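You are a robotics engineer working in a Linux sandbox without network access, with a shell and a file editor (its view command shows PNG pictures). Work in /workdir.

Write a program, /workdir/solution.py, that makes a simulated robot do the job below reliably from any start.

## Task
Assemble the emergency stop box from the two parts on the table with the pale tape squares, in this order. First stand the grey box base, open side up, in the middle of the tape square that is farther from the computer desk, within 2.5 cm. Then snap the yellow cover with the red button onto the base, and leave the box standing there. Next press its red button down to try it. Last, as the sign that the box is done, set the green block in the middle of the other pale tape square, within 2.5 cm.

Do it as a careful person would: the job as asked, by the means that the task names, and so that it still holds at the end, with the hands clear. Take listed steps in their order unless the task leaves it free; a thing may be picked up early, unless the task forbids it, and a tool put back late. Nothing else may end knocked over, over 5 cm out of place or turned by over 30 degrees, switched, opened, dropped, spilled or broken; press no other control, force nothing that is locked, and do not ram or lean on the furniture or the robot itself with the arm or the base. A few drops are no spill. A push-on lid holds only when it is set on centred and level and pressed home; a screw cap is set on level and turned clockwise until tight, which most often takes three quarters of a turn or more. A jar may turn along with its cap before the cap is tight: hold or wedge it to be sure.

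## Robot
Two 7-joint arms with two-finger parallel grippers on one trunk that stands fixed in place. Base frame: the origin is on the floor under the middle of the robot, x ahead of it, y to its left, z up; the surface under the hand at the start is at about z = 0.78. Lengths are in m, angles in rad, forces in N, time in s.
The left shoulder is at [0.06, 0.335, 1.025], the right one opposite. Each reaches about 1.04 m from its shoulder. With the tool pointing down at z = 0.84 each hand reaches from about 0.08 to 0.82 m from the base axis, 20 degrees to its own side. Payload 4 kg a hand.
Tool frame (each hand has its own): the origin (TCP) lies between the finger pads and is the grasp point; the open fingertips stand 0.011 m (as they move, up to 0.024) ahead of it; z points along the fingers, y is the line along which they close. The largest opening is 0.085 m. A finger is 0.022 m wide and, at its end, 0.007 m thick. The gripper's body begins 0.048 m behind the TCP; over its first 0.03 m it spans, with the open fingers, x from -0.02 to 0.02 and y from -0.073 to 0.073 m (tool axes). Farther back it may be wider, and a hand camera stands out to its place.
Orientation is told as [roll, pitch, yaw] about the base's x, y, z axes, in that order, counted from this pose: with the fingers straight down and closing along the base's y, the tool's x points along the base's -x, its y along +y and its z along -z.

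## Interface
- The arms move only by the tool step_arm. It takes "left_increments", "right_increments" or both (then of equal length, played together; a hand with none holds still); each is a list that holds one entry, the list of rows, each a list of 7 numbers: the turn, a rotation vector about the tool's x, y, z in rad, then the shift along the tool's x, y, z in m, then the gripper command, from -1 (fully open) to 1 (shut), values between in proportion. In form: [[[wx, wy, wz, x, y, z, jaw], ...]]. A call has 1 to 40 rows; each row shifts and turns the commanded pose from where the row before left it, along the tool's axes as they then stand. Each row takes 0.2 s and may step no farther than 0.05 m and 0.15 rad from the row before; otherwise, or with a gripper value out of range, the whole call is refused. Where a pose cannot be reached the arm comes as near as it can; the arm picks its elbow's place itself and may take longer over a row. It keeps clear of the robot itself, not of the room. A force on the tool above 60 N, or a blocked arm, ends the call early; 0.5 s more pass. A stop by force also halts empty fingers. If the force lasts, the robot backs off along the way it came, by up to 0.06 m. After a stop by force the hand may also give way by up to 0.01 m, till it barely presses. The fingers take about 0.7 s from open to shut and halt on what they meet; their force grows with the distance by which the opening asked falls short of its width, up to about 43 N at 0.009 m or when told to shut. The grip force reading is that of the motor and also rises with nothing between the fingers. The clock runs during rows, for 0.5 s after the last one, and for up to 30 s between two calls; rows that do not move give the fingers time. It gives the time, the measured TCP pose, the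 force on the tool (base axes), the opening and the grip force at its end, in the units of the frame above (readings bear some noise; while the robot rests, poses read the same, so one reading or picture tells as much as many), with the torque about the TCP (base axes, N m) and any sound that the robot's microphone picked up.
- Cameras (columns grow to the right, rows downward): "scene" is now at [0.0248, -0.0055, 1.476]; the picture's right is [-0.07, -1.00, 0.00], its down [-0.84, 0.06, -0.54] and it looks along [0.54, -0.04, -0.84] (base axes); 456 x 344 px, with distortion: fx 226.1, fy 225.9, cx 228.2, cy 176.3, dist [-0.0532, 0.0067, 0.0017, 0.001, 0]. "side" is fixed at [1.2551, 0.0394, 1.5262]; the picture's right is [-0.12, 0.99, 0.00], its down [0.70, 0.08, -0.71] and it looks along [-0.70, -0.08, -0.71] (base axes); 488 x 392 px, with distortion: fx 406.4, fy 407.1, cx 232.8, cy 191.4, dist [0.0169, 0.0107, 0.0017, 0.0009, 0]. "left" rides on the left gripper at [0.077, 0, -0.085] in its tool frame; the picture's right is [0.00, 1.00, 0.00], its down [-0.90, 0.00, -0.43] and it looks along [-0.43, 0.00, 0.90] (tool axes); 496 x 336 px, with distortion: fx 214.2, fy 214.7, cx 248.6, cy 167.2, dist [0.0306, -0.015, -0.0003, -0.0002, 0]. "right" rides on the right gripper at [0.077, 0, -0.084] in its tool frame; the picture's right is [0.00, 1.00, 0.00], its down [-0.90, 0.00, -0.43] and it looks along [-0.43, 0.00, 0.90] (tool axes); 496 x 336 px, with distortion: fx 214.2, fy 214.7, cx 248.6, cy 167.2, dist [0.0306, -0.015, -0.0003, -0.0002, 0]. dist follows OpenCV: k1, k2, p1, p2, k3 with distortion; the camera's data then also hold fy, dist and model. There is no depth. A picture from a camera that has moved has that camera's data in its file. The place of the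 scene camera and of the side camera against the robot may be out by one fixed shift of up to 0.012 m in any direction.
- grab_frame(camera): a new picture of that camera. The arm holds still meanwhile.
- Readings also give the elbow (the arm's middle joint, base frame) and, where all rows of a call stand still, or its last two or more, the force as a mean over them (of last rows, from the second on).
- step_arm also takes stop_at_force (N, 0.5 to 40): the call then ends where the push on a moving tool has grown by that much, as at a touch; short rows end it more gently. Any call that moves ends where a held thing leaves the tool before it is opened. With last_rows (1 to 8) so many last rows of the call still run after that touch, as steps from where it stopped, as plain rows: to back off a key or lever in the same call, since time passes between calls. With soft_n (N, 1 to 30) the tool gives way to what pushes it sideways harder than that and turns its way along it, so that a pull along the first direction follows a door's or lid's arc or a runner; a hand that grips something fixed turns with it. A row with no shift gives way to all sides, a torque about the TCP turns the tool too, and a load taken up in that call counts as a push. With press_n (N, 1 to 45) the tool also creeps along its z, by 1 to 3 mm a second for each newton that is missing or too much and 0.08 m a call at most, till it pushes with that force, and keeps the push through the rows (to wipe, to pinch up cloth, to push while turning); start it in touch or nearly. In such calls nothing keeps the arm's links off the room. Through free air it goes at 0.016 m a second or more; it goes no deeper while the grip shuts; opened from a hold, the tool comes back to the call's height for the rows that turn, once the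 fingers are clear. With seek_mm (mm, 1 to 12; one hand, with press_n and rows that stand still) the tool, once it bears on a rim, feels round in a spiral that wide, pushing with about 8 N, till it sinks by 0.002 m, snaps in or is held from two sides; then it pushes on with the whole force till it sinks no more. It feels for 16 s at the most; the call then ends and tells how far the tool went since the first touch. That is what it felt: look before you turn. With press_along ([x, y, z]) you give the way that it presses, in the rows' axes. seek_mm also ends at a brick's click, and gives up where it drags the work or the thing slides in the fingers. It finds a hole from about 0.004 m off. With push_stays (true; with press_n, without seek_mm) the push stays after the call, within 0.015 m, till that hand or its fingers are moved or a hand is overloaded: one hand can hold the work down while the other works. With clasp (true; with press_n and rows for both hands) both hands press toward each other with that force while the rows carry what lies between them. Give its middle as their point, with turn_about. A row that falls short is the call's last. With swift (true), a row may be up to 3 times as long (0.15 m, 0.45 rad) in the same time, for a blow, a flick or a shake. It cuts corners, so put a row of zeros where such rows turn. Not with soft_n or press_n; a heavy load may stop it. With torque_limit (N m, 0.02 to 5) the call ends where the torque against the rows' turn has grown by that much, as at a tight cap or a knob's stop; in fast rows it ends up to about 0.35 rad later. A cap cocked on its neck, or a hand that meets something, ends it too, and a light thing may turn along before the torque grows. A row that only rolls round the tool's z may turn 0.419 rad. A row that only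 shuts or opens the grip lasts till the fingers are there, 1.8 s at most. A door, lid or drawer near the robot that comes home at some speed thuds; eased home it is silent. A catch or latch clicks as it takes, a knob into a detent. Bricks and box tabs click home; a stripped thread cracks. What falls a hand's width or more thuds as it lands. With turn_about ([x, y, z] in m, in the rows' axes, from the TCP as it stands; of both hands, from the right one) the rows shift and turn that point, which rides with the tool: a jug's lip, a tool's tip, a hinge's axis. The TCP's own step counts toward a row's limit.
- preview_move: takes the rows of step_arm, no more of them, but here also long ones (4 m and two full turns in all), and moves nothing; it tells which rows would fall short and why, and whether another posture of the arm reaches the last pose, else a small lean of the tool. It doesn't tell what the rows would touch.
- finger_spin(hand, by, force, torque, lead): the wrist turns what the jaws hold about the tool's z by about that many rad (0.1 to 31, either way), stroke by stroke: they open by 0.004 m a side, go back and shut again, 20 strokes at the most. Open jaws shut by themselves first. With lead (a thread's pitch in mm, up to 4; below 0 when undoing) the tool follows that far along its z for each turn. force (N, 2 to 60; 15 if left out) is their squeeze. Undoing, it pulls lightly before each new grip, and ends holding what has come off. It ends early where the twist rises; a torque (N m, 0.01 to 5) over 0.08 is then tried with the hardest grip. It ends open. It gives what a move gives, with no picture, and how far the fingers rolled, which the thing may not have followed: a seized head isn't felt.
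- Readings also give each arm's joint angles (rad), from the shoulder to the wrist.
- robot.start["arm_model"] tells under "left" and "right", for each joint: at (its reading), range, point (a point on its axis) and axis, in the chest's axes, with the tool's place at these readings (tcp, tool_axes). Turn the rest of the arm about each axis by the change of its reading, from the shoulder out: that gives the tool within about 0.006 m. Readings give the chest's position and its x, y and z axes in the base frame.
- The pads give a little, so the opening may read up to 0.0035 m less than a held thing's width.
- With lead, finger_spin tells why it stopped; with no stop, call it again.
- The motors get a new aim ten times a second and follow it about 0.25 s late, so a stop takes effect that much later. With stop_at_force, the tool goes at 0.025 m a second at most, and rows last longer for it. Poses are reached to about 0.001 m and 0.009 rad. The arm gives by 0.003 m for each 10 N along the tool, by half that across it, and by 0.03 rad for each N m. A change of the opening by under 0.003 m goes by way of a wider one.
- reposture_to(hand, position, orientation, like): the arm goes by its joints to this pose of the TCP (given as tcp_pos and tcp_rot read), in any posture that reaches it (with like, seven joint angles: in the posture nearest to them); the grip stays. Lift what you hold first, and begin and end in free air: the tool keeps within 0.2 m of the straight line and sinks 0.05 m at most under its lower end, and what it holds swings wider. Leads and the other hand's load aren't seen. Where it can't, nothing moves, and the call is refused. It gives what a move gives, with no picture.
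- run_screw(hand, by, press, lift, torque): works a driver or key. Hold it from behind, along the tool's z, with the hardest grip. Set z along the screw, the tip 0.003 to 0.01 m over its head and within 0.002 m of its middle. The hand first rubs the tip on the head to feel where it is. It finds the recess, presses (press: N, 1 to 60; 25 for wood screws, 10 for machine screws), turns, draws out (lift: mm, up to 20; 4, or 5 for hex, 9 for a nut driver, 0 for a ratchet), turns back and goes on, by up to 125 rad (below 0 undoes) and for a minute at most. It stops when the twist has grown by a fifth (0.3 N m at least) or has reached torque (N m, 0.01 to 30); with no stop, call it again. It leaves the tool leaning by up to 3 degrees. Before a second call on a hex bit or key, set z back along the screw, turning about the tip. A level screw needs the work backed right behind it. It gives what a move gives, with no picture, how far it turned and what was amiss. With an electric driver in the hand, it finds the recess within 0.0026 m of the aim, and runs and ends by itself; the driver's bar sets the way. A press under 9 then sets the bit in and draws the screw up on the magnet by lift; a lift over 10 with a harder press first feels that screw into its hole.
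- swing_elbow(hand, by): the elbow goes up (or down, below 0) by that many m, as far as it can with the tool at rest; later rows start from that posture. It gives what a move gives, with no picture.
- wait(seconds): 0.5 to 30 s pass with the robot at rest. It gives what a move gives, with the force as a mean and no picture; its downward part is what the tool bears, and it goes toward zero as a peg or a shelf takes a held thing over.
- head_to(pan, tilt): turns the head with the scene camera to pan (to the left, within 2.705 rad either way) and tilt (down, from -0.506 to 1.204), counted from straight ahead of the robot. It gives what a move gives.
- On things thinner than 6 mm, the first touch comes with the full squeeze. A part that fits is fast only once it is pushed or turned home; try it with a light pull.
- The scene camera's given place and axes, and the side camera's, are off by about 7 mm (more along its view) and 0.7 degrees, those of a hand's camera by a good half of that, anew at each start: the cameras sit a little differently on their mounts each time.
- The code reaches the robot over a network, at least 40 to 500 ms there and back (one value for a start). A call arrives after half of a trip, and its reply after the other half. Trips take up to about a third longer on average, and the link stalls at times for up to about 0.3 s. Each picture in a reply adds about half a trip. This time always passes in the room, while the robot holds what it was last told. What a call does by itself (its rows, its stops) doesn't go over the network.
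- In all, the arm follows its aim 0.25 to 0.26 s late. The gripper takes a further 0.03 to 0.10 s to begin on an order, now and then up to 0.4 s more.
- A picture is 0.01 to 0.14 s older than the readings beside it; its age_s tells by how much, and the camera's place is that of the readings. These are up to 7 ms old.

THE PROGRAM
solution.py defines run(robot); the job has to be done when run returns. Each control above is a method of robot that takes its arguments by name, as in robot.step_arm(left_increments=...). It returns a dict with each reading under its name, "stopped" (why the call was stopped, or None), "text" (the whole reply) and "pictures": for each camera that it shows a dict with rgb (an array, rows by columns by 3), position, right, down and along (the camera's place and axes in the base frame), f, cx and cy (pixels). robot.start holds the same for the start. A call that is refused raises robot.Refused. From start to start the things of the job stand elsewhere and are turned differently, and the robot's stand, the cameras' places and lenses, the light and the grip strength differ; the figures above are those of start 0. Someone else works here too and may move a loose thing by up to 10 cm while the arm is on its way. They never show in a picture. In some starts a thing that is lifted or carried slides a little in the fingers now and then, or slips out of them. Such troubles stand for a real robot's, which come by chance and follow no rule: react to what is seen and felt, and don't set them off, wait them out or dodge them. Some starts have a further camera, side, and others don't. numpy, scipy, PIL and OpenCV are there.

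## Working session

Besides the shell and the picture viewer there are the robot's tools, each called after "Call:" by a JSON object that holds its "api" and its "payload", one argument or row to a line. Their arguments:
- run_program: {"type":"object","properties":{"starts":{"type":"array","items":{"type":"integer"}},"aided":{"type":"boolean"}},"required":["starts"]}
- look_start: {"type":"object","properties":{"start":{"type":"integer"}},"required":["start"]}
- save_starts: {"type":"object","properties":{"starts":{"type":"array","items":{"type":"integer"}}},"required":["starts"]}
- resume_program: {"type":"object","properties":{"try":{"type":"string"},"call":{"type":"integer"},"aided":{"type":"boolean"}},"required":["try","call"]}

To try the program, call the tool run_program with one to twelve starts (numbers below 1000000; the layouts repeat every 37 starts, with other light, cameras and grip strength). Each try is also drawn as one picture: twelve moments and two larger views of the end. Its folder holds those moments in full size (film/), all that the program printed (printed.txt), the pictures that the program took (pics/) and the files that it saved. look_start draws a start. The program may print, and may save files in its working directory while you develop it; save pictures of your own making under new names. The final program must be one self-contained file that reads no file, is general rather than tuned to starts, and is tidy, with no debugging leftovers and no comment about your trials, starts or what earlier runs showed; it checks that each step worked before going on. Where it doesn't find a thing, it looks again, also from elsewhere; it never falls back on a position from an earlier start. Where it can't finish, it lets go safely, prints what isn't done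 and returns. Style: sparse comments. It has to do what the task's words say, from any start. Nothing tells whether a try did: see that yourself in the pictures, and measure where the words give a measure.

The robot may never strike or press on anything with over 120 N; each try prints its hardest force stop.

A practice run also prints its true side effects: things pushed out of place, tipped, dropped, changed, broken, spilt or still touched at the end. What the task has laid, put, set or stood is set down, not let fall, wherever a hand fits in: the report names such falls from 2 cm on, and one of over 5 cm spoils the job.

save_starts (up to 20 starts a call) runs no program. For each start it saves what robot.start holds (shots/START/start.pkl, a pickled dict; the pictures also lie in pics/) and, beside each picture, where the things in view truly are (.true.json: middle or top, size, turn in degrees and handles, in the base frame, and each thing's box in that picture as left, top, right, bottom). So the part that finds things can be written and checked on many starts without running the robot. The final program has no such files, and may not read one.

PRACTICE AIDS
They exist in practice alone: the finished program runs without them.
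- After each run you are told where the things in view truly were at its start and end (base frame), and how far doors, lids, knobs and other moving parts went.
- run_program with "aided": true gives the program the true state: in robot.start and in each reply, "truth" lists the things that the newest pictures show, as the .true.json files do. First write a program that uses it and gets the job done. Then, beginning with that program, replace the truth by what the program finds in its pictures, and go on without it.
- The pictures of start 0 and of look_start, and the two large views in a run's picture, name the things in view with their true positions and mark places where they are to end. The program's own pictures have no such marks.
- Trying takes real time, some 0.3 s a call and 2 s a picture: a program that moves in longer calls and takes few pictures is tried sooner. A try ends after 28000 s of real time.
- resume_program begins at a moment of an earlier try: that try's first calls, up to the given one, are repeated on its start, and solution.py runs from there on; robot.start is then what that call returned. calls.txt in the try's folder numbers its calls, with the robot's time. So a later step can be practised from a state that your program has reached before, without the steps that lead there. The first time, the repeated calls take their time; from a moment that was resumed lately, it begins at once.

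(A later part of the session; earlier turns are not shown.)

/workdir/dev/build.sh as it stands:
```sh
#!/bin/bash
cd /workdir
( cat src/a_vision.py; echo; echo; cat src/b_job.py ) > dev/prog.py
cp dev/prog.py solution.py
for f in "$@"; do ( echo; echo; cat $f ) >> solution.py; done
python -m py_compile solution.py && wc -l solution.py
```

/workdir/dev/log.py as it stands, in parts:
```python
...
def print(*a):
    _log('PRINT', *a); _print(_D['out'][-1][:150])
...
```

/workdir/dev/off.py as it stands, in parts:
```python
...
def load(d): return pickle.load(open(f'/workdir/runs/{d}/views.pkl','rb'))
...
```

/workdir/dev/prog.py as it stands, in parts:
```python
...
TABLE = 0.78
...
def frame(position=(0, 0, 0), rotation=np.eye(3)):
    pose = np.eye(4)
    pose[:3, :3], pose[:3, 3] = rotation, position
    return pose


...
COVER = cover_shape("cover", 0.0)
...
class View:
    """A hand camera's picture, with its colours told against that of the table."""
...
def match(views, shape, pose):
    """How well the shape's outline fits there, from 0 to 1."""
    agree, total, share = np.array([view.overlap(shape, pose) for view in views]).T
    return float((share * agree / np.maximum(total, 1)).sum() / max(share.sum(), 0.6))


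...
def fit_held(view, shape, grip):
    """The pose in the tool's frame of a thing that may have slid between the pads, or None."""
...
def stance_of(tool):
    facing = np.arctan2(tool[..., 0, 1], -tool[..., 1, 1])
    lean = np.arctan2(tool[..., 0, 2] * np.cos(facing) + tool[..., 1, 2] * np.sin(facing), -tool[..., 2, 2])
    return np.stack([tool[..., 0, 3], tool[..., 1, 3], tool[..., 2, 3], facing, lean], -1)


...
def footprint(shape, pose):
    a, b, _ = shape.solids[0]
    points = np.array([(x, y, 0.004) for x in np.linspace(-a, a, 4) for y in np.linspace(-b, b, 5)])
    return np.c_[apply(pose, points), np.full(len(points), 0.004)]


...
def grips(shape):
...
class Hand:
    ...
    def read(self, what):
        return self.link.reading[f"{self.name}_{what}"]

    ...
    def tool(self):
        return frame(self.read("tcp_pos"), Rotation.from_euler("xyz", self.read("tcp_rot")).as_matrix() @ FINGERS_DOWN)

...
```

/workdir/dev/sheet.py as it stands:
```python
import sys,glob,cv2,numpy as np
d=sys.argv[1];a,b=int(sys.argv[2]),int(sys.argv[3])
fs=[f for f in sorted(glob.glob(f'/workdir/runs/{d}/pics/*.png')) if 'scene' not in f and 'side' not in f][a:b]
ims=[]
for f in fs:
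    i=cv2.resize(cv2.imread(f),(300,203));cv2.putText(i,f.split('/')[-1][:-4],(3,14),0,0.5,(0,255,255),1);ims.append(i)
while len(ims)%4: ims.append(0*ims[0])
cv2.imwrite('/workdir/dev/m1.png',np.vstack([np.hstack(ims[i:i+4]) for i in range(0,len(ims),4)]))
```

```bash
cd /workdir && dev/build.sh && md5sum solution.py && awk 'length>120' solution.py; python3 -m pyflakes solution.py 2>/dev/null; grep -n "find_clutter\|open(" solution.py
```

```text
1303 solution.py
b5806b4ca30d9112e5b731cf98ada259  solution.py
```

Call:
{"api": "run_program", "payload": {
  "starts": [379,380,381,382,383,384,385,386,387,388,389,390]
}}

```text
start 379: the program ran to its end; ended at 458 s after 285 calls; force stops 0; side effects: none; picture: runs/024_start379/film.png
truly, at the start (base frame, m): switch box base middle [0.875, -0.115, 0.802], turned -47.0 degrees; near tape square top [0.781, -0.063, 0.78], turned 0.0 degrees; red stop button middle [0.62, -0.12, 0.845], slid to 0.0 (shut 0.0, open 0.004); green wooden block middle [0.725, 0.189, 0.797], turned 164.0 degrees; far tape square top [0.618, 0.245, 0.78], turned 0.0 degrees; switch box cover middle [0.62, -0.12, 0.803], turned 0.0 degrees; orange wooden block middle [0.577, -0.456, 0.802], turned -7.0 degrees; white wooden block middle [0.641, -0.454, 0.802], turned 5.0 degrees
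truly, at the end (base frame, m): switch box base middle [0.779, -0.064, 0.802], turned -106.0 degrees; near tape square top [0.781, -0.063, 0.78], turned 0.0 degrees; red stop button middle [0.779, -0.064, 0.859], slid to 0.0045 (shut 0.0, open 0.004); green wooden block middle [0.62, 0.248, 0.797], turned 135.0 degrees; far tape square top [0.618, 0.245, 0.78], turned 0.0 degrees; orange wooden block middle [0.577, -0.456, 0.802], turned -7.0 degrees; yellow wooden block middle [0.575, -0.526, 0.802], turned 4.0 degrees; white wooden block middle [0.641, -0.454, 0.802], turned 5.0 degrees; block tray middle [0.655, -0.49, 0.793], turned 0.0 degrees; blue wooden block middle [0.815, -0.535, 0.797], turned 40.0 degrees; yellow wooden block middle [0.81, -0.365, 0.797], turned 22.0 degrees
truly, parts that move: red stop button slides from 0 (shut) to 4 (open) mm: 0 at the start, 0 to 4.5 on the way, 4.5 at the end; contact actuator slides from 0 (shut) to 4 (open) mm: -0 at the start, -0 to -0 on the way, -0 at the end; pendant enabling bar slides from 0 (shut) to 2 (open) mm: -0 at the start, -0 to -0 on the way, -0 at the end; pendant speed key slides from 0 (shut) to 2 (open) mm: -0 at the start, -0 to -0 on the way, -0 at the end; pendant store key slides from 0 (shut) to 2 (open) mm: -0 at the start, -0 to -0 on the way, -0 at the end; pendant home key slides from 0 (shut) to 2 (open) mm: -0 at the start, -0 to -0 on the way, -0 at the end; pendant run key slides from 0 (shut) to 2 (open) mm: -0 at the start, -0 to -0 on the way, -0 at the end; pendant clear key slides from 0 (shut) to 2 (open) mm: -0 at the start, -0 to -0 on the way, -0 at the end
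Trying again: the cover has slid in the fingers
The job is done.

start 380: the program ran to its end; ended at 436 s after 357 calls; force stops 0; side effects: none; picture: runs/024_start380/film.png
truly, at the start (base frame, m): switch box base middle [0.727, 0.186, 0.802], turned 107.0 degrees; near tape square top [0.831, -0.063, 0.78], turned 0.0 degrees; red stop button middle [0.67, -0.12, 0.845], slid to 0.0 (shut 0.0, open 0.004); green wooden block middle [0.706, 0.335, 0.797], turned -75.0 degrees; far tape square top [0.668, 0.245, 0.78], turned 0.0 degrees; switch box cover middle [0.67, -0.12, 0.803], turned 0.0 degrees; contact actuator middle [0.727, 0.186, 0.808], slid to -0.0 (shut 0.0, open 0.004); orange wooden block middle [0.627, -0.456, 0.802], turned -7.0 degrees
truly, at the end (base frame, m): switch box base middle [0.827, -0.058, 0.802], turned 105.0 degrees; near tape square top [0.831, -0.063, 0.78], turned 0.0 degrees; red stop button middle [0.827, -0.058, 0.859], slid to 0.0045 (shut 0.0, open 0.004); green wooden block middle [0.671, 0.245, 0.797], turned -60.0 degrees; far tape square top [0.668, 0.245, 0.78], turned 0.0 degrees; orange wooden block middle [0.627, -0.456, 0.802], turned -7.0 degrees; yellow wooden block middle [0.625, -0.526, 0.802], turned 4.0 degrees; white wooden block middle [0.691, -0.454, 0.802], turned 5.0 degrees; block tray middle [0.705, -0.49, 0.793], turned 0.0 degrees
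truly, parts that move: red stop button slides from 0 (shut) to 4 (open) mm: 0 at the start, 0 to 4.5 on the way, 4.5 at the end; contact actuator slides from 0 (shut) to 4 (open) mm: -0 at the start, -0 to 3.5 on the way, 3.4 at the end; pendant enabling bar slides from 0 (shut) to 2 (open) mm: -0 at the start, -0 to -0 on the way, -0 at the end
Trying again: the cover has slid in the fingers
Trying again: the cover is not held as it should be
Trying again: the cover has slid down to the table
Trying again: the cover has slid in the fingers
The job is done.

start 381: the program ran to its end; ended at 277 s after 216 calls; force stops 0; side effects: none; picture: runs/024_start381/film.png
truly, at the start (base frame, m): switch box base middle [0.819, 0.254, 0.802], turned -81.0 degrees; near tape square top [0.831, -0.063, 0.78], turned 0.0 degrees; red stop button middle [0.67, -0.12, 0.845], slid to 0.0 (shut 0.0, open 0.004); green wooden block middle [0.592, 0.173, 0.797], turned 17.0 degrees; far tape square top [0.668, 0.245, 0.78], turned 0.0 degrees
truly, at the end (base frame, m): switch box base middle [0.83, -0.06, 0.802], turned -98.0 degrees; near tape square top [0.831, -0.063, 0.78], turned 0.0 degrees; red stop button middle [0.83, -0.06, 0.859], slid to 0.0044 (shut 0.0, open 0.004); green wooden block middle [0.668, 0.247, 0.797], turned 30.0 degrees; far tape square top [0.668, 0.245, 0.78], turned 0.0 degrees; orange wooden block middle [0.627, -0.456, 0.802], turned -7.0 degrees; yellow wooden block middle [0.625, -0.526, 0.802], turned 4.0 degrees; white wooden block middle [0.691, -0.454, 0.802], turned 5.0 degrees; block tray middle [0.705, -0.49, 0.793], turned 0.0 degrees
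truly, parts that move: red stop button slides from 0 (shut) to 4 (open) mm: 0 at the start, 0 to 4.5 on the way, 4.4 at the end; contact actuator slides from 0 (shut) to 4 (open) mm: -0 at the start, -0 to 3.5 on the way, 3.4 at the end; pendant enabling bar slides from 0 (shut) to 2 (open) mm: -0 at the start, -0 to -0 on the way, -0 at the end
The job is done.

start 382: the program ran to its end; ended at 311 s after 201 calls; force stops 0; side effects: none; picture: runs/024_start382/film.png
truly, at the start (base frame, m): switch box base middle [0.597, 0.052, 0.802], turned 14.0 degrees; near tape square top [0.831, -0.113, 0.78], turned 0.0 degrees; red stop button middle [0.67, -0.17, 0.845], slid to 0.0 (shut 0.0, open 0.004); green wooden block middle [0.853, 0.19, 0.797], turned -82.0 degrees; far tape square top [0.668, 0.195, 0.78], turned 0.0 degrees; switch box cover middle [0.67, -0.17, 0.803], turned 0.0 degrees; contact actuator middle [0.597, 0.052, 0.808], slid to -0.0 (shut 0.0, open 0.004); orange wooden block middle [0.627, -0.506, 0.802], turned -7.0 degrees; white wooden block middle [0.691, -0.504, 0.802], turned 5.0 degrees
truly, at the end (base frame, m): switch box base middle [0.828, -0.109, 0.802], turned -90.0 degrees; near tape square top [0.831, -0.113, 0.78], turned 0.0 degrees; red stop button middle [0.828, -0.109, 0.859], slid to 0.0044 (shut 0.0, open 0.004); green wooden block middle [0.668, 0.197, 0.797], turned -135.0 degrees; far tape square top [0.668, 0.195, 0.78], turned 0.0 degrees; orange wooden block middle [0.627, -0.506, 0.802], turned -7.0 degrees; yellow wooden block middle [0.625, -0.576, 0.802], turned 4.0 degrees; white wooden block middle [0.691, -0.504, 0.802], turned 5.0 degrees; block tray middle [0.705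, -0.54, 0.793], turned 0.0 degrees
truly, parts that move: red stop button slides from 0 (shut) to 4 (open) mm: 0 at the start, 0 to 4.5 on the way, 4.4 at the end; contact actuator slides from 0 (shut) to 4 (open) mm: -0 at the start, -0 to 3.5 on the way, 3.4 at the end
Trying again: the base is not held as it should be
The job is done.

start 383: the program ran to its end; ended at 255 s after 176 calls; force stops 0; side effects: none; picture: runs/024_start383/film.png
truly, at the start (base frame, m): switch box base middle [0.552, 0.058, 0.802], turned 132.0 degrees; near tape square top [0.781, -0.113, 0.78], turned 0.0 degrees; red stop button middle [0.62, -0.17, 0.845], slid to 0.0 (shut 0.0, open 0.004); green wooden block middle [0.944, 0.209, 0.797], turned 43.0 degrees; far tape square top [0.618, 0.195, 0.78], turned 0.0 degrees; switch box cover middle [0.62, -0.17, 0.803], turned 0.0 degrees; contact actuator middle [0.552, 0.058, 0.808], slid to -0.0 (shut 0.0, open 0.004)
truly, at the end (base frame, m): switch box base middle [0.78, -0.109, 0.802], turned 90.0 degrees; near tape square top [0.781, -0.113, 0.78], turned 0.0 degrees; red stop button middle [0.78, -0.109, 0.859], slid to 0.0044 (shut 0.0, open 0.004); green wooden block middle [0.618, 0.197, 0.797], turned -11.0 degrees; far tape square top [0.618, 0.195, 0.78], turned 0.0 degrees; orange wooden block middle [0.577, -0.506, 0.802], turned -7.0 degrees; yellow wooden block middle [0.575, -0.576, 0.802], turned 4.0 degrees; white wooden block middle [0.641, -0.504, 0.802], turned 5.0 degrees; block tray middle [0.655, -0.54, 0.793], turned 0.0 degrees; yellow wooden block middle [0.81, -0.415, 0.797], turned 22.0 degrees
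truly, parts that move: red stop button slides from 0 (shut) to 4 (open) mm: 0 at the start, 0 to 4.5 on the way, 4.4 at the end; contact actuator slides from 0 (shut) to 4 (open) mm: -0 at the start, -0 to 3.5 on the way, 3.4 at the end; pendant enabling bar slides from 0 (shut) to 2 (open) mm: -0 at the start, -0 to -0 on the way, -0 at the end; pendant store key slides from 0 (shut) to 2 (open) mm: -0 at the start, -0 to -0 on the way, -0 at the end; pendant speed key slides from 0 (shut) to 2 (open) mm: -0 at the start, -0 to -0 on the way, -0 at the end
The job is done.

start 384: the program ran to its end; ended at 330 s after 184 calls; force stops 0; side effects: none; picture: runs/024_start384/film.png
truly, at the start (base frame, m): switch box base middle [0.628, 0.039, 0.802], turned 160.0 degrees; near tape square top [0.881, -0.113, 0.78], turned 0.0 degrees; red stop button middle [0.72, -0.17, 0.845], slid to 0.0 (shut 0.0, open 0.004); green wooden block middle [0.903, 0.185, 0.797], turned -53.0 degrees; far tape square top [0.718, 0.195, 0.78], turned 0.0 degrees; switch box cover middle [0.72, -0.17, 0.803], turned 0.0 degrees; contact actuator middle [0.628, 0.039, 0.808], slid to -0.0 (shut 0.0, open 0.004); orange wooden block middle [0.677, -0.506, 0.802], turned -7.0 degrees
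truly, at the end (base frame, m): switch box base middle [0.883, -0.109, 0.802], turned 105.0 degrees; near tape square top [0.881, -0.113, 0.78], turned 0.0 degrees; red stop button middle [0.883, -0.109, 0.859], slid to 0.0045 (shut 0.0, open 0.004); green wooden block middle [0.718, 0.198, 0.797], turned -45.0 degrees; far tape square top [0.718, 0.195, 0.78], turned 0.0 degrees; orange wooden block middle [0.677, -0.506, 0.802], turned -7.0 degrees; yellow wooden block middle [0.675, -0.576, 0.802], turned 4.0 degrees; white wooden block middle [0.741, -0.504, 0.802], turned 5.0 degrees; block tray middle [0.755, -0.54, 0.793], turned 0.0 degrees
truly, parts that move: red stop button slides from 0 (shut) to 4 (open) mm: 0 at the start, 0 to 4.5 on the way, 4.5 at the end; contact actuator slides from 0 (shut) to 4 (open) mm: -0 at the start, -0 to 3.5 on the way, 3.4 at the end; pendant enabling bar slides from 0 (shut) to 2 (open) mm: -0 at the start, -0 to -0 on the way, -0 at the end
The job is done.

start 385: the program ran to its end; ended at 241 s after 185 calls; force stops 0; side effects: none; picture: runs/024_start385/film.png
truly, at the start (base frame, m): switch box base middle [0.672, 0.092, 0.802], turned 157.0 degrees; near tape square top [0.831, -0.063, 0.78], turned 0.0 degrees; red stop button middle [0.67, -0.12, 0.845], slid to 0.0 (shut 0.0, open 0.004); green wooden block middle [0.805, 0.285, 0.797], turned 161.0 degrees; far tape square top [0.668, 0.245, 0.78], turned 0.0 degrees; contact actuator middle [0.672, 0.092, 0.808], slid to -0.0 (shut 0.0, open 0.004); switch box cover middle [0.67, -0.12, 0.803], turned 0.0 degrees
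truly, at the end (base frame, m): switch box base middle [0.828, -0.058, 0.802], turned 120.0 degrees; near tape square top [0.831, -0.063, 0.78], turned 0.0 degrees; red stop button middle [0.828, -0.058, 0.859], slid to 0.0044 (shut 0.0, open 0.004); green wooden block middle [0.669, 0.246, 0.797], turned 135.0 degrees; far tape square top [0.668, 0.245, 0.78], turned 0.0 degrees; orange wooden block middle [0.627, -0.456, 0.802], turned -7.0 degrees; yellow wooden block middle [0.625, -0.526, 0.802], turned 4.0 degrees; white wooden block middle [0.691, -0.454, 0.802], turned 5.0 degrees; block tray middle [0.705, -0.49, 0.793], turned 0.0 degrees
truly, parts that move: red stop button slides from 0 (shut) to 4 (open) mm: 0 at the start, 0 to 4.5 on the way, 4.4 at the end; contact actuator slides from 0 (shut) to 4 (open) mm: -0 at the start, -0 to 3.5 on the way, 3.4 at the end; pendant enabling bar slides from 0 (shut) to 2 (open) mm: -0 at the start, -0 to -0 on the way, -0 at the end
The job is done.

start 386: the program ran to its end; ended at 290 s after 201 calls; force stops 0; side effects: none; picture: runs/024_start386/film.png
truly, at the start (base frame, m): switch box base middle [0.712, -0.076, 0.802], turned -4.0 degrees; near tape square top [0.831, -0.163, 0.78], turned 0.0 degrees; red stop button middle [0.67, -0.22, 0.845], slid to 0.0 (shut 0.0, open 0.004); green wooden block middle [0.841, 0.178, 0.797], turned 85.0 degrees; far tape square top [0.668, 0.145, 0.78], turned 0.0 degrees; switch box cover middle [0.67, -0.22, 0.803], turned 0.0 degrees; orange wooden block middle [0.627, -0.556, 0.802], turned -7.0 degrees; contact actuator middle [0.712, -0.076, 0.808], slid to -0.0 (shut 0.0, open 0.004)
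truly, at the end (base frame, m): switch box base middle [0.833, -0.159, 0.802], turned -90.0 degrees; near tape square top [0.831, -0.163, 0.78], turned 0.0 degrees; red stop button middle [0.833, -0.159, 0.859], slid to 0.0044 (shut 0.0, open 0.004); green wooden block middle [0.669, 0.147, 0.797], turned 105.0 degrees; far tape square top [0.668, 0.145, 0.78], turned 0.0 degrees; orange wooden block middle [0.627, -0.556, 0.802], turned -7.0 degrees; yellow wooden block middle [0.625, -0.626, 0.802], turned 4.0 degrees; white wooden block middle [0.691, -0.554, 0.802], turned 5.0 degrees; block tray middle [0.705, -0.59, 0.793], turned 0.0 degrees
truly, parts that move: red stop button slides from 0 (shut) to 4 (open) mm: 0 at the start, 0 to 4.5 on the way, 4.4 at the end; contact actuator slides from 0 (shut) to 4 (open) mm: -0 at the start, -0 to 3.5 on the way, 3.4 at the end; pendant enabling bar slides from 0 (shut) to 2 (open) mm: -0 at the start, -0 to -0 on the way, -0 at the end; pendant speed key slides from 0 (shut) to 2 (open) mm: -0 at the start, -0 to -0 on the way, -0 at the end
The job is done.

start 387: the program ran to its end; ended at 318 s after 262 calls; force stops 0; side effects: none; picture: runs/024_start387/film.png
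truly, at the start (base frame, m): switch box base middle [0.849, 0.1, 0.802], turned -71.0 degrees; near tape square top [0.781, -0.163, 0.78], turned 0.0 degrees; red stop button middle [0.62, -0.22, 0.845], slid to 0.0 (shut 0.0, open 0.004); green wooden block middle [0.758, 0.006, 0.797], turned -43.0 degrees; far tape square top [0.618, 0.145, 0.78], turned 0.0 degrees; switch box cover middle [0.62, -0.22, 0.803], turned 0.0 degrees; orange wooden block middle [0.577, -0.556, 0.802], turned -7.0 degrees; white wooden block middle [0.641, -0.554, 0.802], turned 5.0 degrees
truly, at the end (base frame, m): switch box base middle [0.781, -0.162, 0.802], turned -113.0 degrees; near tape square top [0.781, -0.163, 0.78], turned 0.0 degrees; red stop button middle [0.781, -0.162, 0.859], slid to 0.0044 (shut 0.0, open 0.004); green wooden block middle [0.619, 0.148, 0.797], turned 15.0 degrees; far tape square top [0.618, 0.145, 0.78], turned 0.0 degrees; orange wooden block middle [0.577, -0.556, 0.802], turned -7.0 degrees; white wooden block middle [0.641, -0.554, 0.802], turned 5.0 degrees; yellow wooden block middle [0.575, -0.626, 0.802], turned 4.0 degrees; block tray middle [0.655, -0.59, 0.793], turned 0.0 degrees; yellow wooden block middle [0.81, -0.465, 0.797], turned 22.0 degrees
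truly, parts that move: red stop button slides from 0 (shut) to 4 (open) mm: 0 at the start, 0 to 4.5 on the way, 4.4 at the end; contact actuator slides from 0 (shut) to 4 (open) mm: -0 at the start, -0 to 3.5 on the way, 3.4 at the end; pendant enabling bar slides from 0 (shut) to 2 (open) mm: -0 at the start, -0 to -0 on the way, -0 at the end
Trying again: the base is not held as it should be
The job is done.

start 388: the program ran to its end; ended at 565 s after 370 calls; force stops 0; side effects: target sheet was pushed out of place; picture: runs/024_start388/film.png
truly, at the start (base frame, m): switch box base middle [0.8, 0.181, 0.802], turned 106.0 degrees; near tape square top [0.831, -0.163, 0.78], turned 0.0 degrees; red stop button middle [0.67, -0.22, 0.845], slid to 0.0 (shut 0.0, open 0.004); green wooden block middle [0.592, 0.199, 0.797], turned 64.0 degrees; far tape square top [0.668, 0.145, 0.78], turned 0.0 degrees; switch box cover middle [0.67, -0.22, 0.803], turned 0.0 degrees
truly, at the end (base frame, m): switch box base middle [0.876, -0.09, 0.802], turned 41.0 degrees; near tape square top [0.831, -0.163, 0.78], turned 0.0 degrees; red stop button middle [0.817, -0.028, 0.852], slid to 0.0 (shut 0.0, open 0.004); green wooden block middle [0.592, 0.199, 0.797], turned 64.0 degrees; far tape square top [0.668, 0.145, 0.78], turned 0.0 degrees; orange wooden block middle [0.627, -0.556, 0.802], turned -7.0 degrees; yellow wooden block middle [0.625, -0.626, 0.802], turned 4.0 degrees; white wooden block middle [0.691, -0.554, 0.802], turned 5.0 degrees; block tray middle [0.705, -0.59, 0.793], turned 0.0 degrees
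truly, parts that move: red stop button slides from 0 (shut) to 4 (open) mm: 0 at the start, 0 to 0 on the way, 0 at the end; contact actuator slides from 0 (shut) to 4 (open) mm: -0 at the start, -0 to -0 on the way, -0 at the end
Trying again: stopped in row 6 (right hand): the held thing left the tool; the commanded pose is now the measured one
Trying again: the cover has slid in the fingers
Trying again: the base is not between the fingers
Trying again: the base is not between the fingers
Trying again: the base is not between the fingers
Trying again: the base is not between the fingers
Trying again: the base is not between the fingers
Trying again: the base is not between the fingers
Trying again: the base is not between the fingers
Trying again: the base is not between the fingers
Trying again: the base is not between the fingers
Trying again: the base is not between the fingers
Trying again: the base is not between the fingers
Not done: snap the cover onto the base; press the red button; leave the box in its square; set the green block in its square; see that the box is still in its square

start 389: the program ran to its end; ended at 331 s after 205 calls; force stops 0; side effects: none; picture: runs/024_start389/film.png
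truly, at the start (base frame, m): switch box base middle [0.575, 0.143, 0.802], turned 159.0 degrees; near tape square top [0.831, -0.063, 0.78], turned 0.0 degrees; red stop button middle [0.67, -0.12, 0.845], slid to 0.0 (shut 0.0, open 0.004); green wooden block middle [0.759, 0.169, 0.797], turned -33.0 degrees; far tape square top [0.668, 0.245, 0.78], turned 0.0 degrees; switch box cover middle [0.67, -0.12, 0.803], turned 0.0 degrees; contact actuator middle [0.575, 0.143, 0.808], slid to -0.0 (shut 0.0, open 0.004)
truly, at the end (base frame, m): switch box base middle [0.827, -0.06, 0.802], turned 120.0 degrees; near tape square top [0.831, -0.063, 0.78], turned 0.0 degrees; red stop button middle [0.827, -0.06, 0.859], slid to 0.0045 (shut 0.0, open 0.004); green wooden block middle [0.67, 0.248, 0.797], turned 30.0 degrees; far tape square top [0.668, 0.245, 0.78], turned 0.0 degrees; orange wooden block middle [0.627, -0.456, 0.802], turned -7.0 degrees; yellow wooden block middle [0.625, -0.526, 0.802], turned 4.0 degrees; white wooden block middle [0.691, -0.454, 0.802], turned 5.0 degrees; block tray middle [0.705, -0.49, 0.793], turned 0.0 degrees
truly, parts that move: red stop button slides from 0 (shut) to 4 (open) mm: 0 at the start, 0 to 4.5 on the way, 4.5 at the end; contact actuator slides from 0 (shut) to 4 (open) mm: -0 at the start, -0 to 3.5 on the way, 3.4 at the end
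Trying again: the base is not held as it should be
The job is done.

start 390: the program ran to its end; ended at 314 s after 206 calls; force stops 0; side effects: none; picture: runs/024_start390/film.png
truly, at the start (base frame, m): switch box base middle [0.692, 0.119, 0.802], turned 40.0 degrees; near tape square top [0.831, -0.163, 0.78], turned 0.0 degrees; red stop button middle [0.67, -0.22, 0.845], slid to 0.0 (shut 0.0, open 0.004); green wooden block middle [0.848, 0.067, 0.797], turned 105.0 degrees; far tape square top [0.668, 0.145, 0.78], turned 0.0 degrees; contact actuator middle [0.692, 0.119, 0.808], slid to -0.0 (shut 0.0, open 0.004); switch box cover middle [0.67, -0.22, 0.803], turned 0.0 degrees
truly, at the end (base frame, m): switch box base middle [0.826, -0.161, 0.802], turned 67.0 degrees; near tape square top [0.831, -0.163, 0.78], turned 0.0 degrees; red stop button middle [0.826, -0.161, 0.859], slid to 0.0044 (shut 0.0, open 0.004); green wooden block middle [0.669, 0.147, 0.797], turned 105.0 degrees; far tape square top [0.668, 0.145, 0.78], turned 0.0 degrees; orange wooden block middle [0.627, -0.556, 0.802], turned -7.0 degrees; yellow wooden block middle [0.625, -0.626, 0.802], turned 4.0 degrees; white wooden block middle [0.691, -0.554, 0.802], turned 5.0 degrees; block tray middle [0.705, -0.59, 0.793], turned 0.0 degrees
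truly, parts that move: red stop button slides from 0 (shut) to 4 (open) mm: 0 at the start, 0 to 4.5 on the way, 4.4 at the end; contact actuator slides from 0 (shut) to 4 (open) mm: -0 at the start, -0 to 3.5 on the way, 3.4 at the end; pendant enabling bar slides from 0 (shut) to 2 (open) mm: -0 at the start, -0 to -0 on the way, -0 at the end
The job is done.
```

View /workdir/runs/024_start388/film.png

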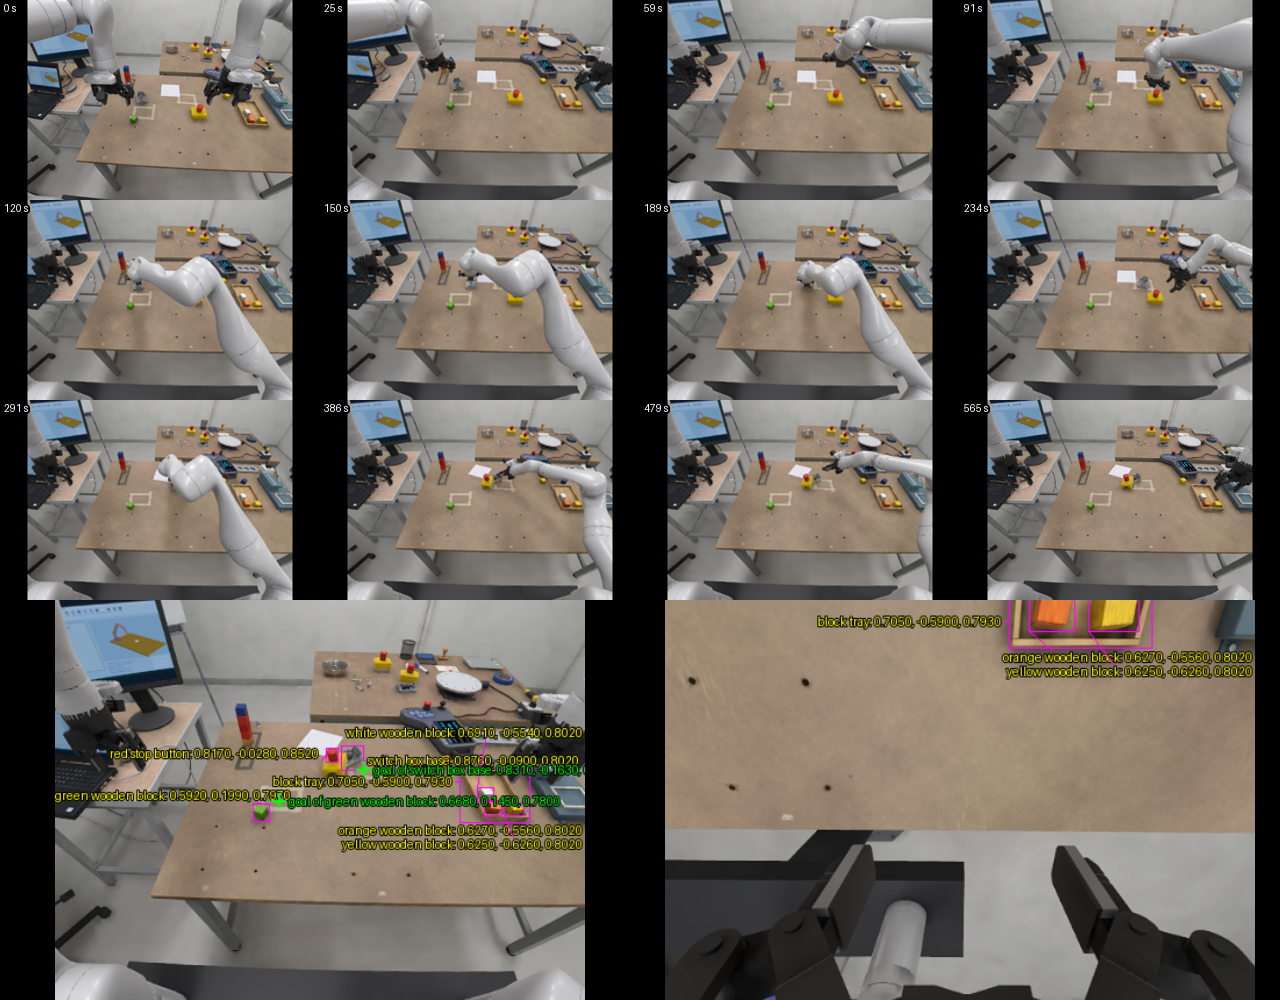

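```bash
cd /workdir && python3 dev/sheet.py 024_start388 12 40; python3 dev/paper.py 024_start388 | head -40
```

```text
000_left.png centre 0.930 -0.041 size 0.148 0.146 angle 90.0 fill 0.95
000_right.png centre 0.923 -0.037 size 0.134 0.138 angle 90.0 fill 0.97
015_left.png centre 0.884 -0.032 size 0.060 0.148 angle 90.0 fill 0.99
020_left.png centre 0.926 -0.032 size 0.148 0.148 angle 90.0 fill 0.99
027_right.png centre 0.887 -0.036 size 0.066 0.140 angle 90.0 fill 1.00
032_right.png centre 0.926 -0.034 size 0.140 0.140 angle 90.0 fill 0.98
040_left.png centre 0.890 -0.008 size 0.072 0.096 angle 90.0 fill 0.62
045_left.png centre 0.927 -0.033 size 0.150 0.150 angle 90.0 fill 0.98
050_left.png centre 0.925 -0.034 size 0.150 0.148 angle 90.0 fill 0.71
058_right.png centre 0.924 -0.047 size 0.144 0.118 angle 90.0 fill 0.66
063_right.png centre 0.889 -0.036 size 0.074 0.140 angle 90.0 fill 0.96
073_right.png centre 0.923 -0.033 size 0.142 0.142 angle 90.0 fill 0.98
094_right.png centre 0.923 -0.033 size 0.142 0.142 angle 90.0 fill 0.99
099_right.png centre 0.923 -0.035 size 0.142 0.142 angle 90.0 fill 0.99
105_right.png centre 0.922 -0.027 size 0.144 0.130 angle 90.0 fill 0.91
111_right.png centre 0.922 -0.033 size 0.144 0.146 angle 1.1 fill 0.94
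116_right.png centre 0.923 -0.035 size 0.142 0.146 angle 0.0 fill 0.94
120_right.png centre 0.923 -0.035 size 0.146 0.142 angle 90.0 fill 0.87
125_right.png centre 0.923 -0.035 size 0.146 0.142 angle 90.0 fill 0.82
129_right.png centre 0.923 -0.035 size 0.146 0.142 angle 90.0 fill 0.76
134_right.png centre 0.923 -0.035 size 0.146 0.142 angle 90.0 fill 0.76
138_right.png centre 0.924 -0.035 size 0.142 0.144 angle 0.0 fill 0.79
142_right.png centre 0.924 -0.035 size 0.144 0.142 angle 90.0 fill 0.83
147_right.png centre 0.924 -0.035 size 0.144 0.142 angle 90.0 fill 0.90
151_right.png centre 0.924 -0.034 size 0.144 0.144 angle 90.0 fill 0.96
158_right.png centre 0.924 -0.049 size 0.144 0.118 angle 90.0 fill 0.98
162_right.png centre 0.924 -0.048 size 0.144 0.116 angle 90.0 fill 0.99
171_right.png centre 0.924 -0.035 size 0.144 0.142 angle 90.0 fill 1.00
176_right.png centre 0.908 -0.077 size 0.112 0.062 angle 90.0 fill 0.98
200_right.png centre 0.938 -0.017 size 0.146 0.147 angle 9.9 fill 0.95
209_right.png centre 0.939 -0.016 size 0.146 0.147 angle 11.0 fill 0.96
213_right.png centre 0.939 -0.016 size 0.145 0.147 angle 10.7 fill 0.96
217_right.png centre 0.939 -0.016 size 0.145 0.146 angle 11.1 fill 0.94
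222_right.png centre 0.939 -0.016 size 0.145 0.146 angle 11.0 fill 0.89
226_right.png centre 0.951 -0.005 size 0.144 0.146 angle 18.4 fill 0.87
232_right.png centre 0.959 0.001 size 0.145 0.146 angle 22.7 fill 0.86
236_right.png centre 0.962 0.003 size 0.145 0.146 angle 23.4 fill 0.90
241_right.png centre 0.989 0.018 size 0.145 0.146 angle 22.8 fill 0.95
243_right.png centre 0.989 0.018 size 0.145 0.146 angle 22.6 fill 0.95
253_right.png centre 0.989 0.018 size 0.144 0.145 angle 22.8 fill 0.96
```

View /workdir/dev/m1.png

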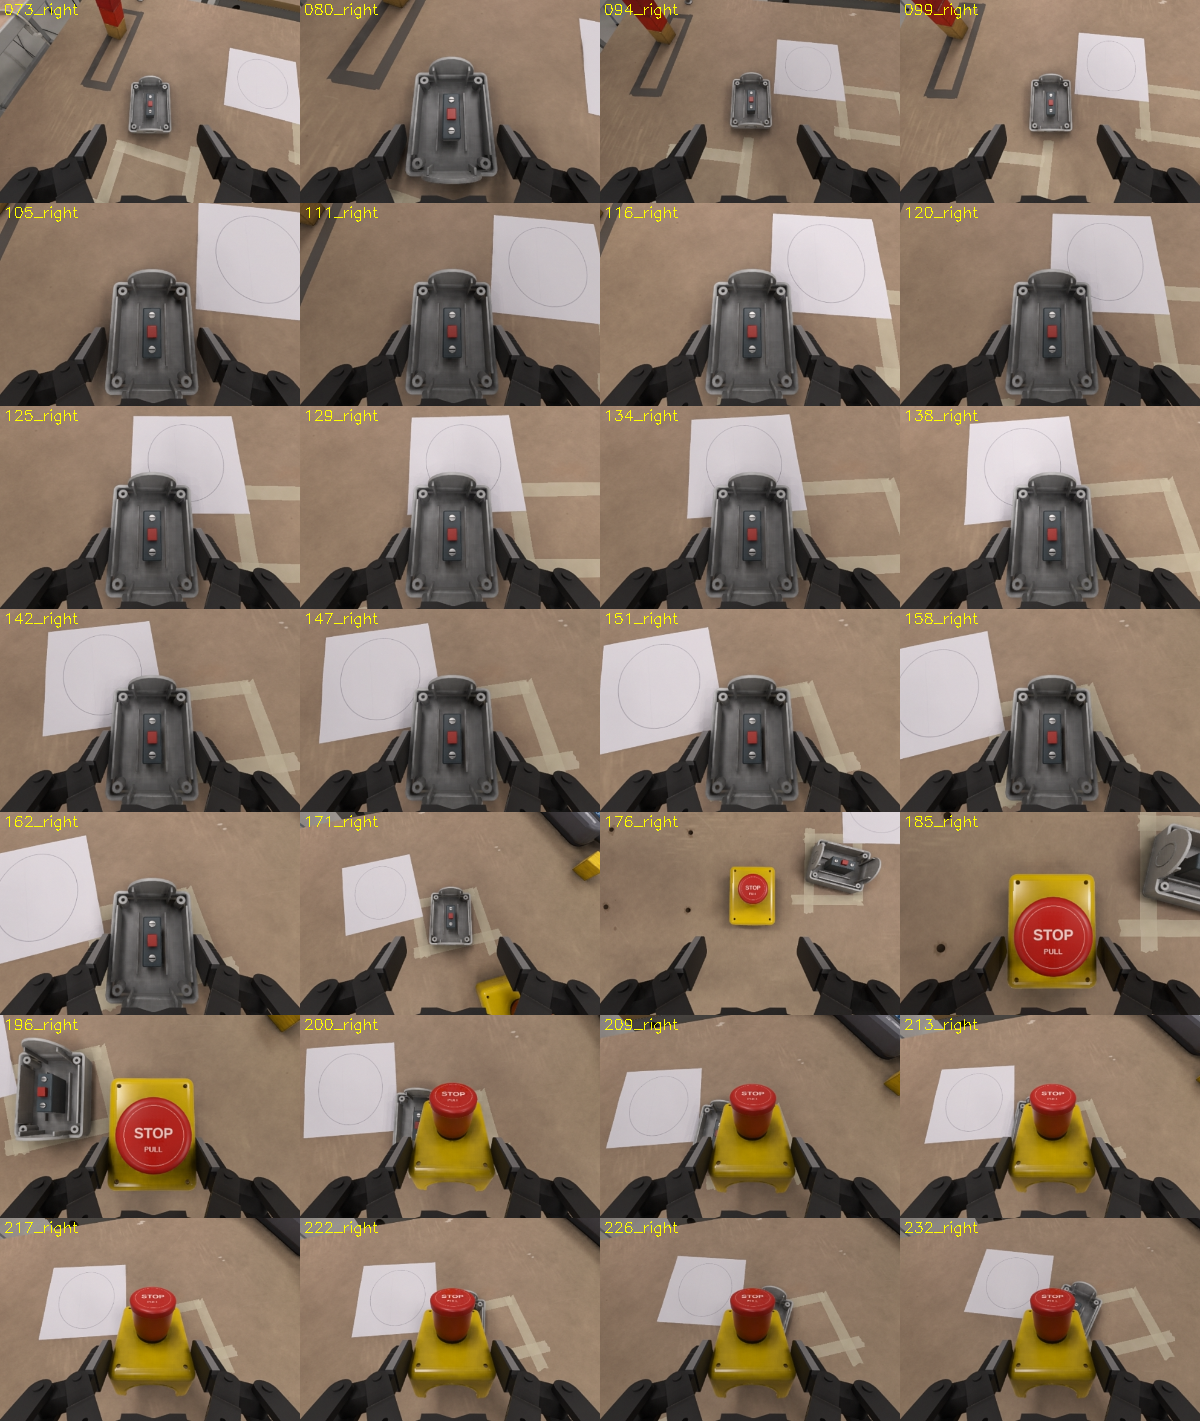

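```bash
cd /workdir && cat > dev/thold.py <<'EOF'
import sys,glob,json
exec(open('/workdir/dev/prog.py').read())
np.set_printoptions(precision=3,suppress=True,linewidth=200)
d=sys.argv[1];names=sys.argv[2:]
class H: pass
def pic(n):
    j=json.load(open(f'/workdir/runs/{d}/pics/{n}.json'))
    j={k:(np.array(v) if isinstance(v,list) else v) for k,v in j.items()}
    j['rgb']=cv2.imread(f'/workdir/runs/{d}/pics/{n}.png')[...,::-1];return j
MOUNT=frame((0.077,0,-0.0845),np.c_[(0,1,0),(-0.9037,0,-0.428),(-0.428,0,0.9037)])
h=H();h.mount=MOUNT;h.opening=0.076;h.calibrated=False;h.wood=None
def view(n):
    p=pic(n);cam=frame(p['position'],np.c_[p['right'],p['down'],p['along']]);h.tool=cam@np.linalg.inv(MOUNT);return View(p,h)
view('000_'+names[0].split('_')[1])
hold=None
for n in names:
    v=view(n);st=stance_of(v.tool)
    if hold is None:
        g=min((g for g in grips(COVER) if g.by_sides),key=lambda g:abs(stance_of(np.linalg.inv(g.hold))[4]-st[4]));hold=g.hold;h0=hold
    r=fit_held(v,COVER,hold)
    if r is None: print(n,st,None);continue
    hold=r;P=v.tool@r
    print(n,'stance',st,'slid',((r-h0)[:3,3]*1000).round(1),cv2.Rodrigues(r[:3,:3]@h0[:3,:3].T)[0].ravel(),'pose',P[:3,3],'tilt %.2f'%np.arccos(P[2,2]),'low %.3f'%(footprint(COVER,P)[:,2].min()-TABLE-0.004),'match %.2f'%match([v],COVER,P))
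EOF
python3 dev/thold.py 024_start388 196_right 200_right 209_right 213_right 217_right 222_right 226_right 232_right 236_right 241_right 243_right; sed -n 190,250p runs/024_start388/calls.txt | tr '\n' ';'; python3 dev/sheet.py 024_start388 40 52
```

```text
196_right stance [ 0.741 -0.255  0.832 -0.264  0.502] slid [-1.9  1.   2.7] [ 0.    -0.038  0.003] pose [ 0.759 -0.261  0.794] tilt 0.04 low 0.012 match 0.84
200_right stance [ 0.811 -0.154  0.877 -0.254  0.543] slid [-11.3   1.   15.1] [-0.    -0.263  0.003] pose [ 0.828 -0.159  0.824] tilt 0.22 low 0.034 match 0.62
209_right stance [ 0.801 -0.153  0.887 -0.266  0.78 ] slid [-7.7  1.3 15.5] [-0.002 -0.294  0.006] pose [ 0.833 -0.163  0.843] tilt 0.01 low 0.062 match 0.58
213_right stance [ 0.8   -0.127  0.888 -0.267  0.777] slid [ 1.6  1.4 14.9] [-0.005 -0.129  0.007] pose [ 0.838 -0.138  0.85 ] tilt 0.15 low 0.063 match 0.49
217_right stance [ 0.797 -0.104  0.889 -0.258  0.778] slid [-15.3   1.4  14.7] [-0.005 -0.329  0.006] pose [ 0.823 -0.112  0.839] tilt 0.05 low 0.056 match 0.64
222_right stance [ 0.797 -0.081  0.887 -0.267  0.778] slid [-24.3   1.4  15.7] [-0.006 -0.479  0.006] pose [ 0.817 -0.088  0.831] tilt 0.20 low 0.041 match 0.70
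226_right stance [ 0.794 -0.056  0.887 -0.26   0.782] slid [-28.    1.4  15.9] [-0.006 -0.567  0.006] pose [ 0.812 -0.062  0.828] tilt 0.28 low 0.034 match 0.72
232_right stance [ 0.792 -0.031  0.887 -0.269  0.781] slid [-29.8   1.4  13.9] [-0.006 -0.617  0.006] pose [ 0.808 -0.037  0.827] tilt 0.34 low 0.031 match 0.73
236_right stance [ 0.792 -0.031  0.87  -0.269  0.791] slid [-29.8   1.4  14.4] [-0.006 -0.617  0.006] pose [ 0.809 -0.037  0.81 ] tilt 0.33 low 0.014 match 0.73
241_right stance [ 0.793 -0.028  0.851 -0.261  0.787] slid [-17.4   1.1  14.5] [ 0.003 -0.397  0.011] pose [ 0.819 -0.035  0.8  ] tilt 0.11 low 0.014 match 0.72
243_right stance [ 0.793 -0.028  0.851 -0.261  0.787] slid [-17.2   0.9  14.5] [ 0.009 -0.393  0.014] pose [ 0.819 -0.035  0.8  ] tilt 0.11 low 0.014 match 0.72
190 292.6 s wait;191 292.9 s grab_frame;192 293.9 s preview_move;193 295.4 s step_arm;194 296.7 s wait;195 297.1 s grab_frame;196 298.3 s preview_move;197 299.6 s step_arm;198 299.9 s preview_move;199 301.1 s step_arm;200 302.5 s wait;201 302.9 s grab_frame;202 303.9 s preview_move;203 305.1 s step_arm;204 306.5 s wait;205 306.9 s grab_frame;206 308.0 s preview_move;207 309.3 s step_arm;208 310.7 s wait;209 311.1 s grab_frame;210 313.1 s wait;211 313.5 s grab_frame;212 315.5 s step_arm;213 316.9 s wait;214 318.0 s step_arm;215 319.4 s wait;216 320.7 s step_arm;217 322.0 s step_arm;218 323.6 s step_arm;219 325.0 s wait;220 325.3 s grab_frame;221 328.7 s step_arm;222 329.1 s preview_move;223 332.1 s step_arm;224 333.4 s wait;225 333.8 s grab_frame;226 335.6 s step_arm;227 340.6 s step_arm;228 341.6 s step_arm;229 343.0 s wait;230 343.4 s grab_frame;231 345.1 s step_arm;232 346.4 s step_arm;233 348.2 s step_arm;234 350.1 s step_arm;235 352.5 s step_arm;236 352.9 s preview_move;237 354.0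 s step_arm;238 355.4 s wait;239 355.8 s grab_frame;240 361.4 s step_arm;241 362.6 s step_arm;242 363.9 s wait;243 364.3 s grab_frame;244 366.0 s step_arm;245 367.3 s step_arm;246 369.1 s step_arm;247 370.6 s step_arm;248 373.1 s step_arm;249 373.5 s preview_move;250 374.6 s step_arm;
```

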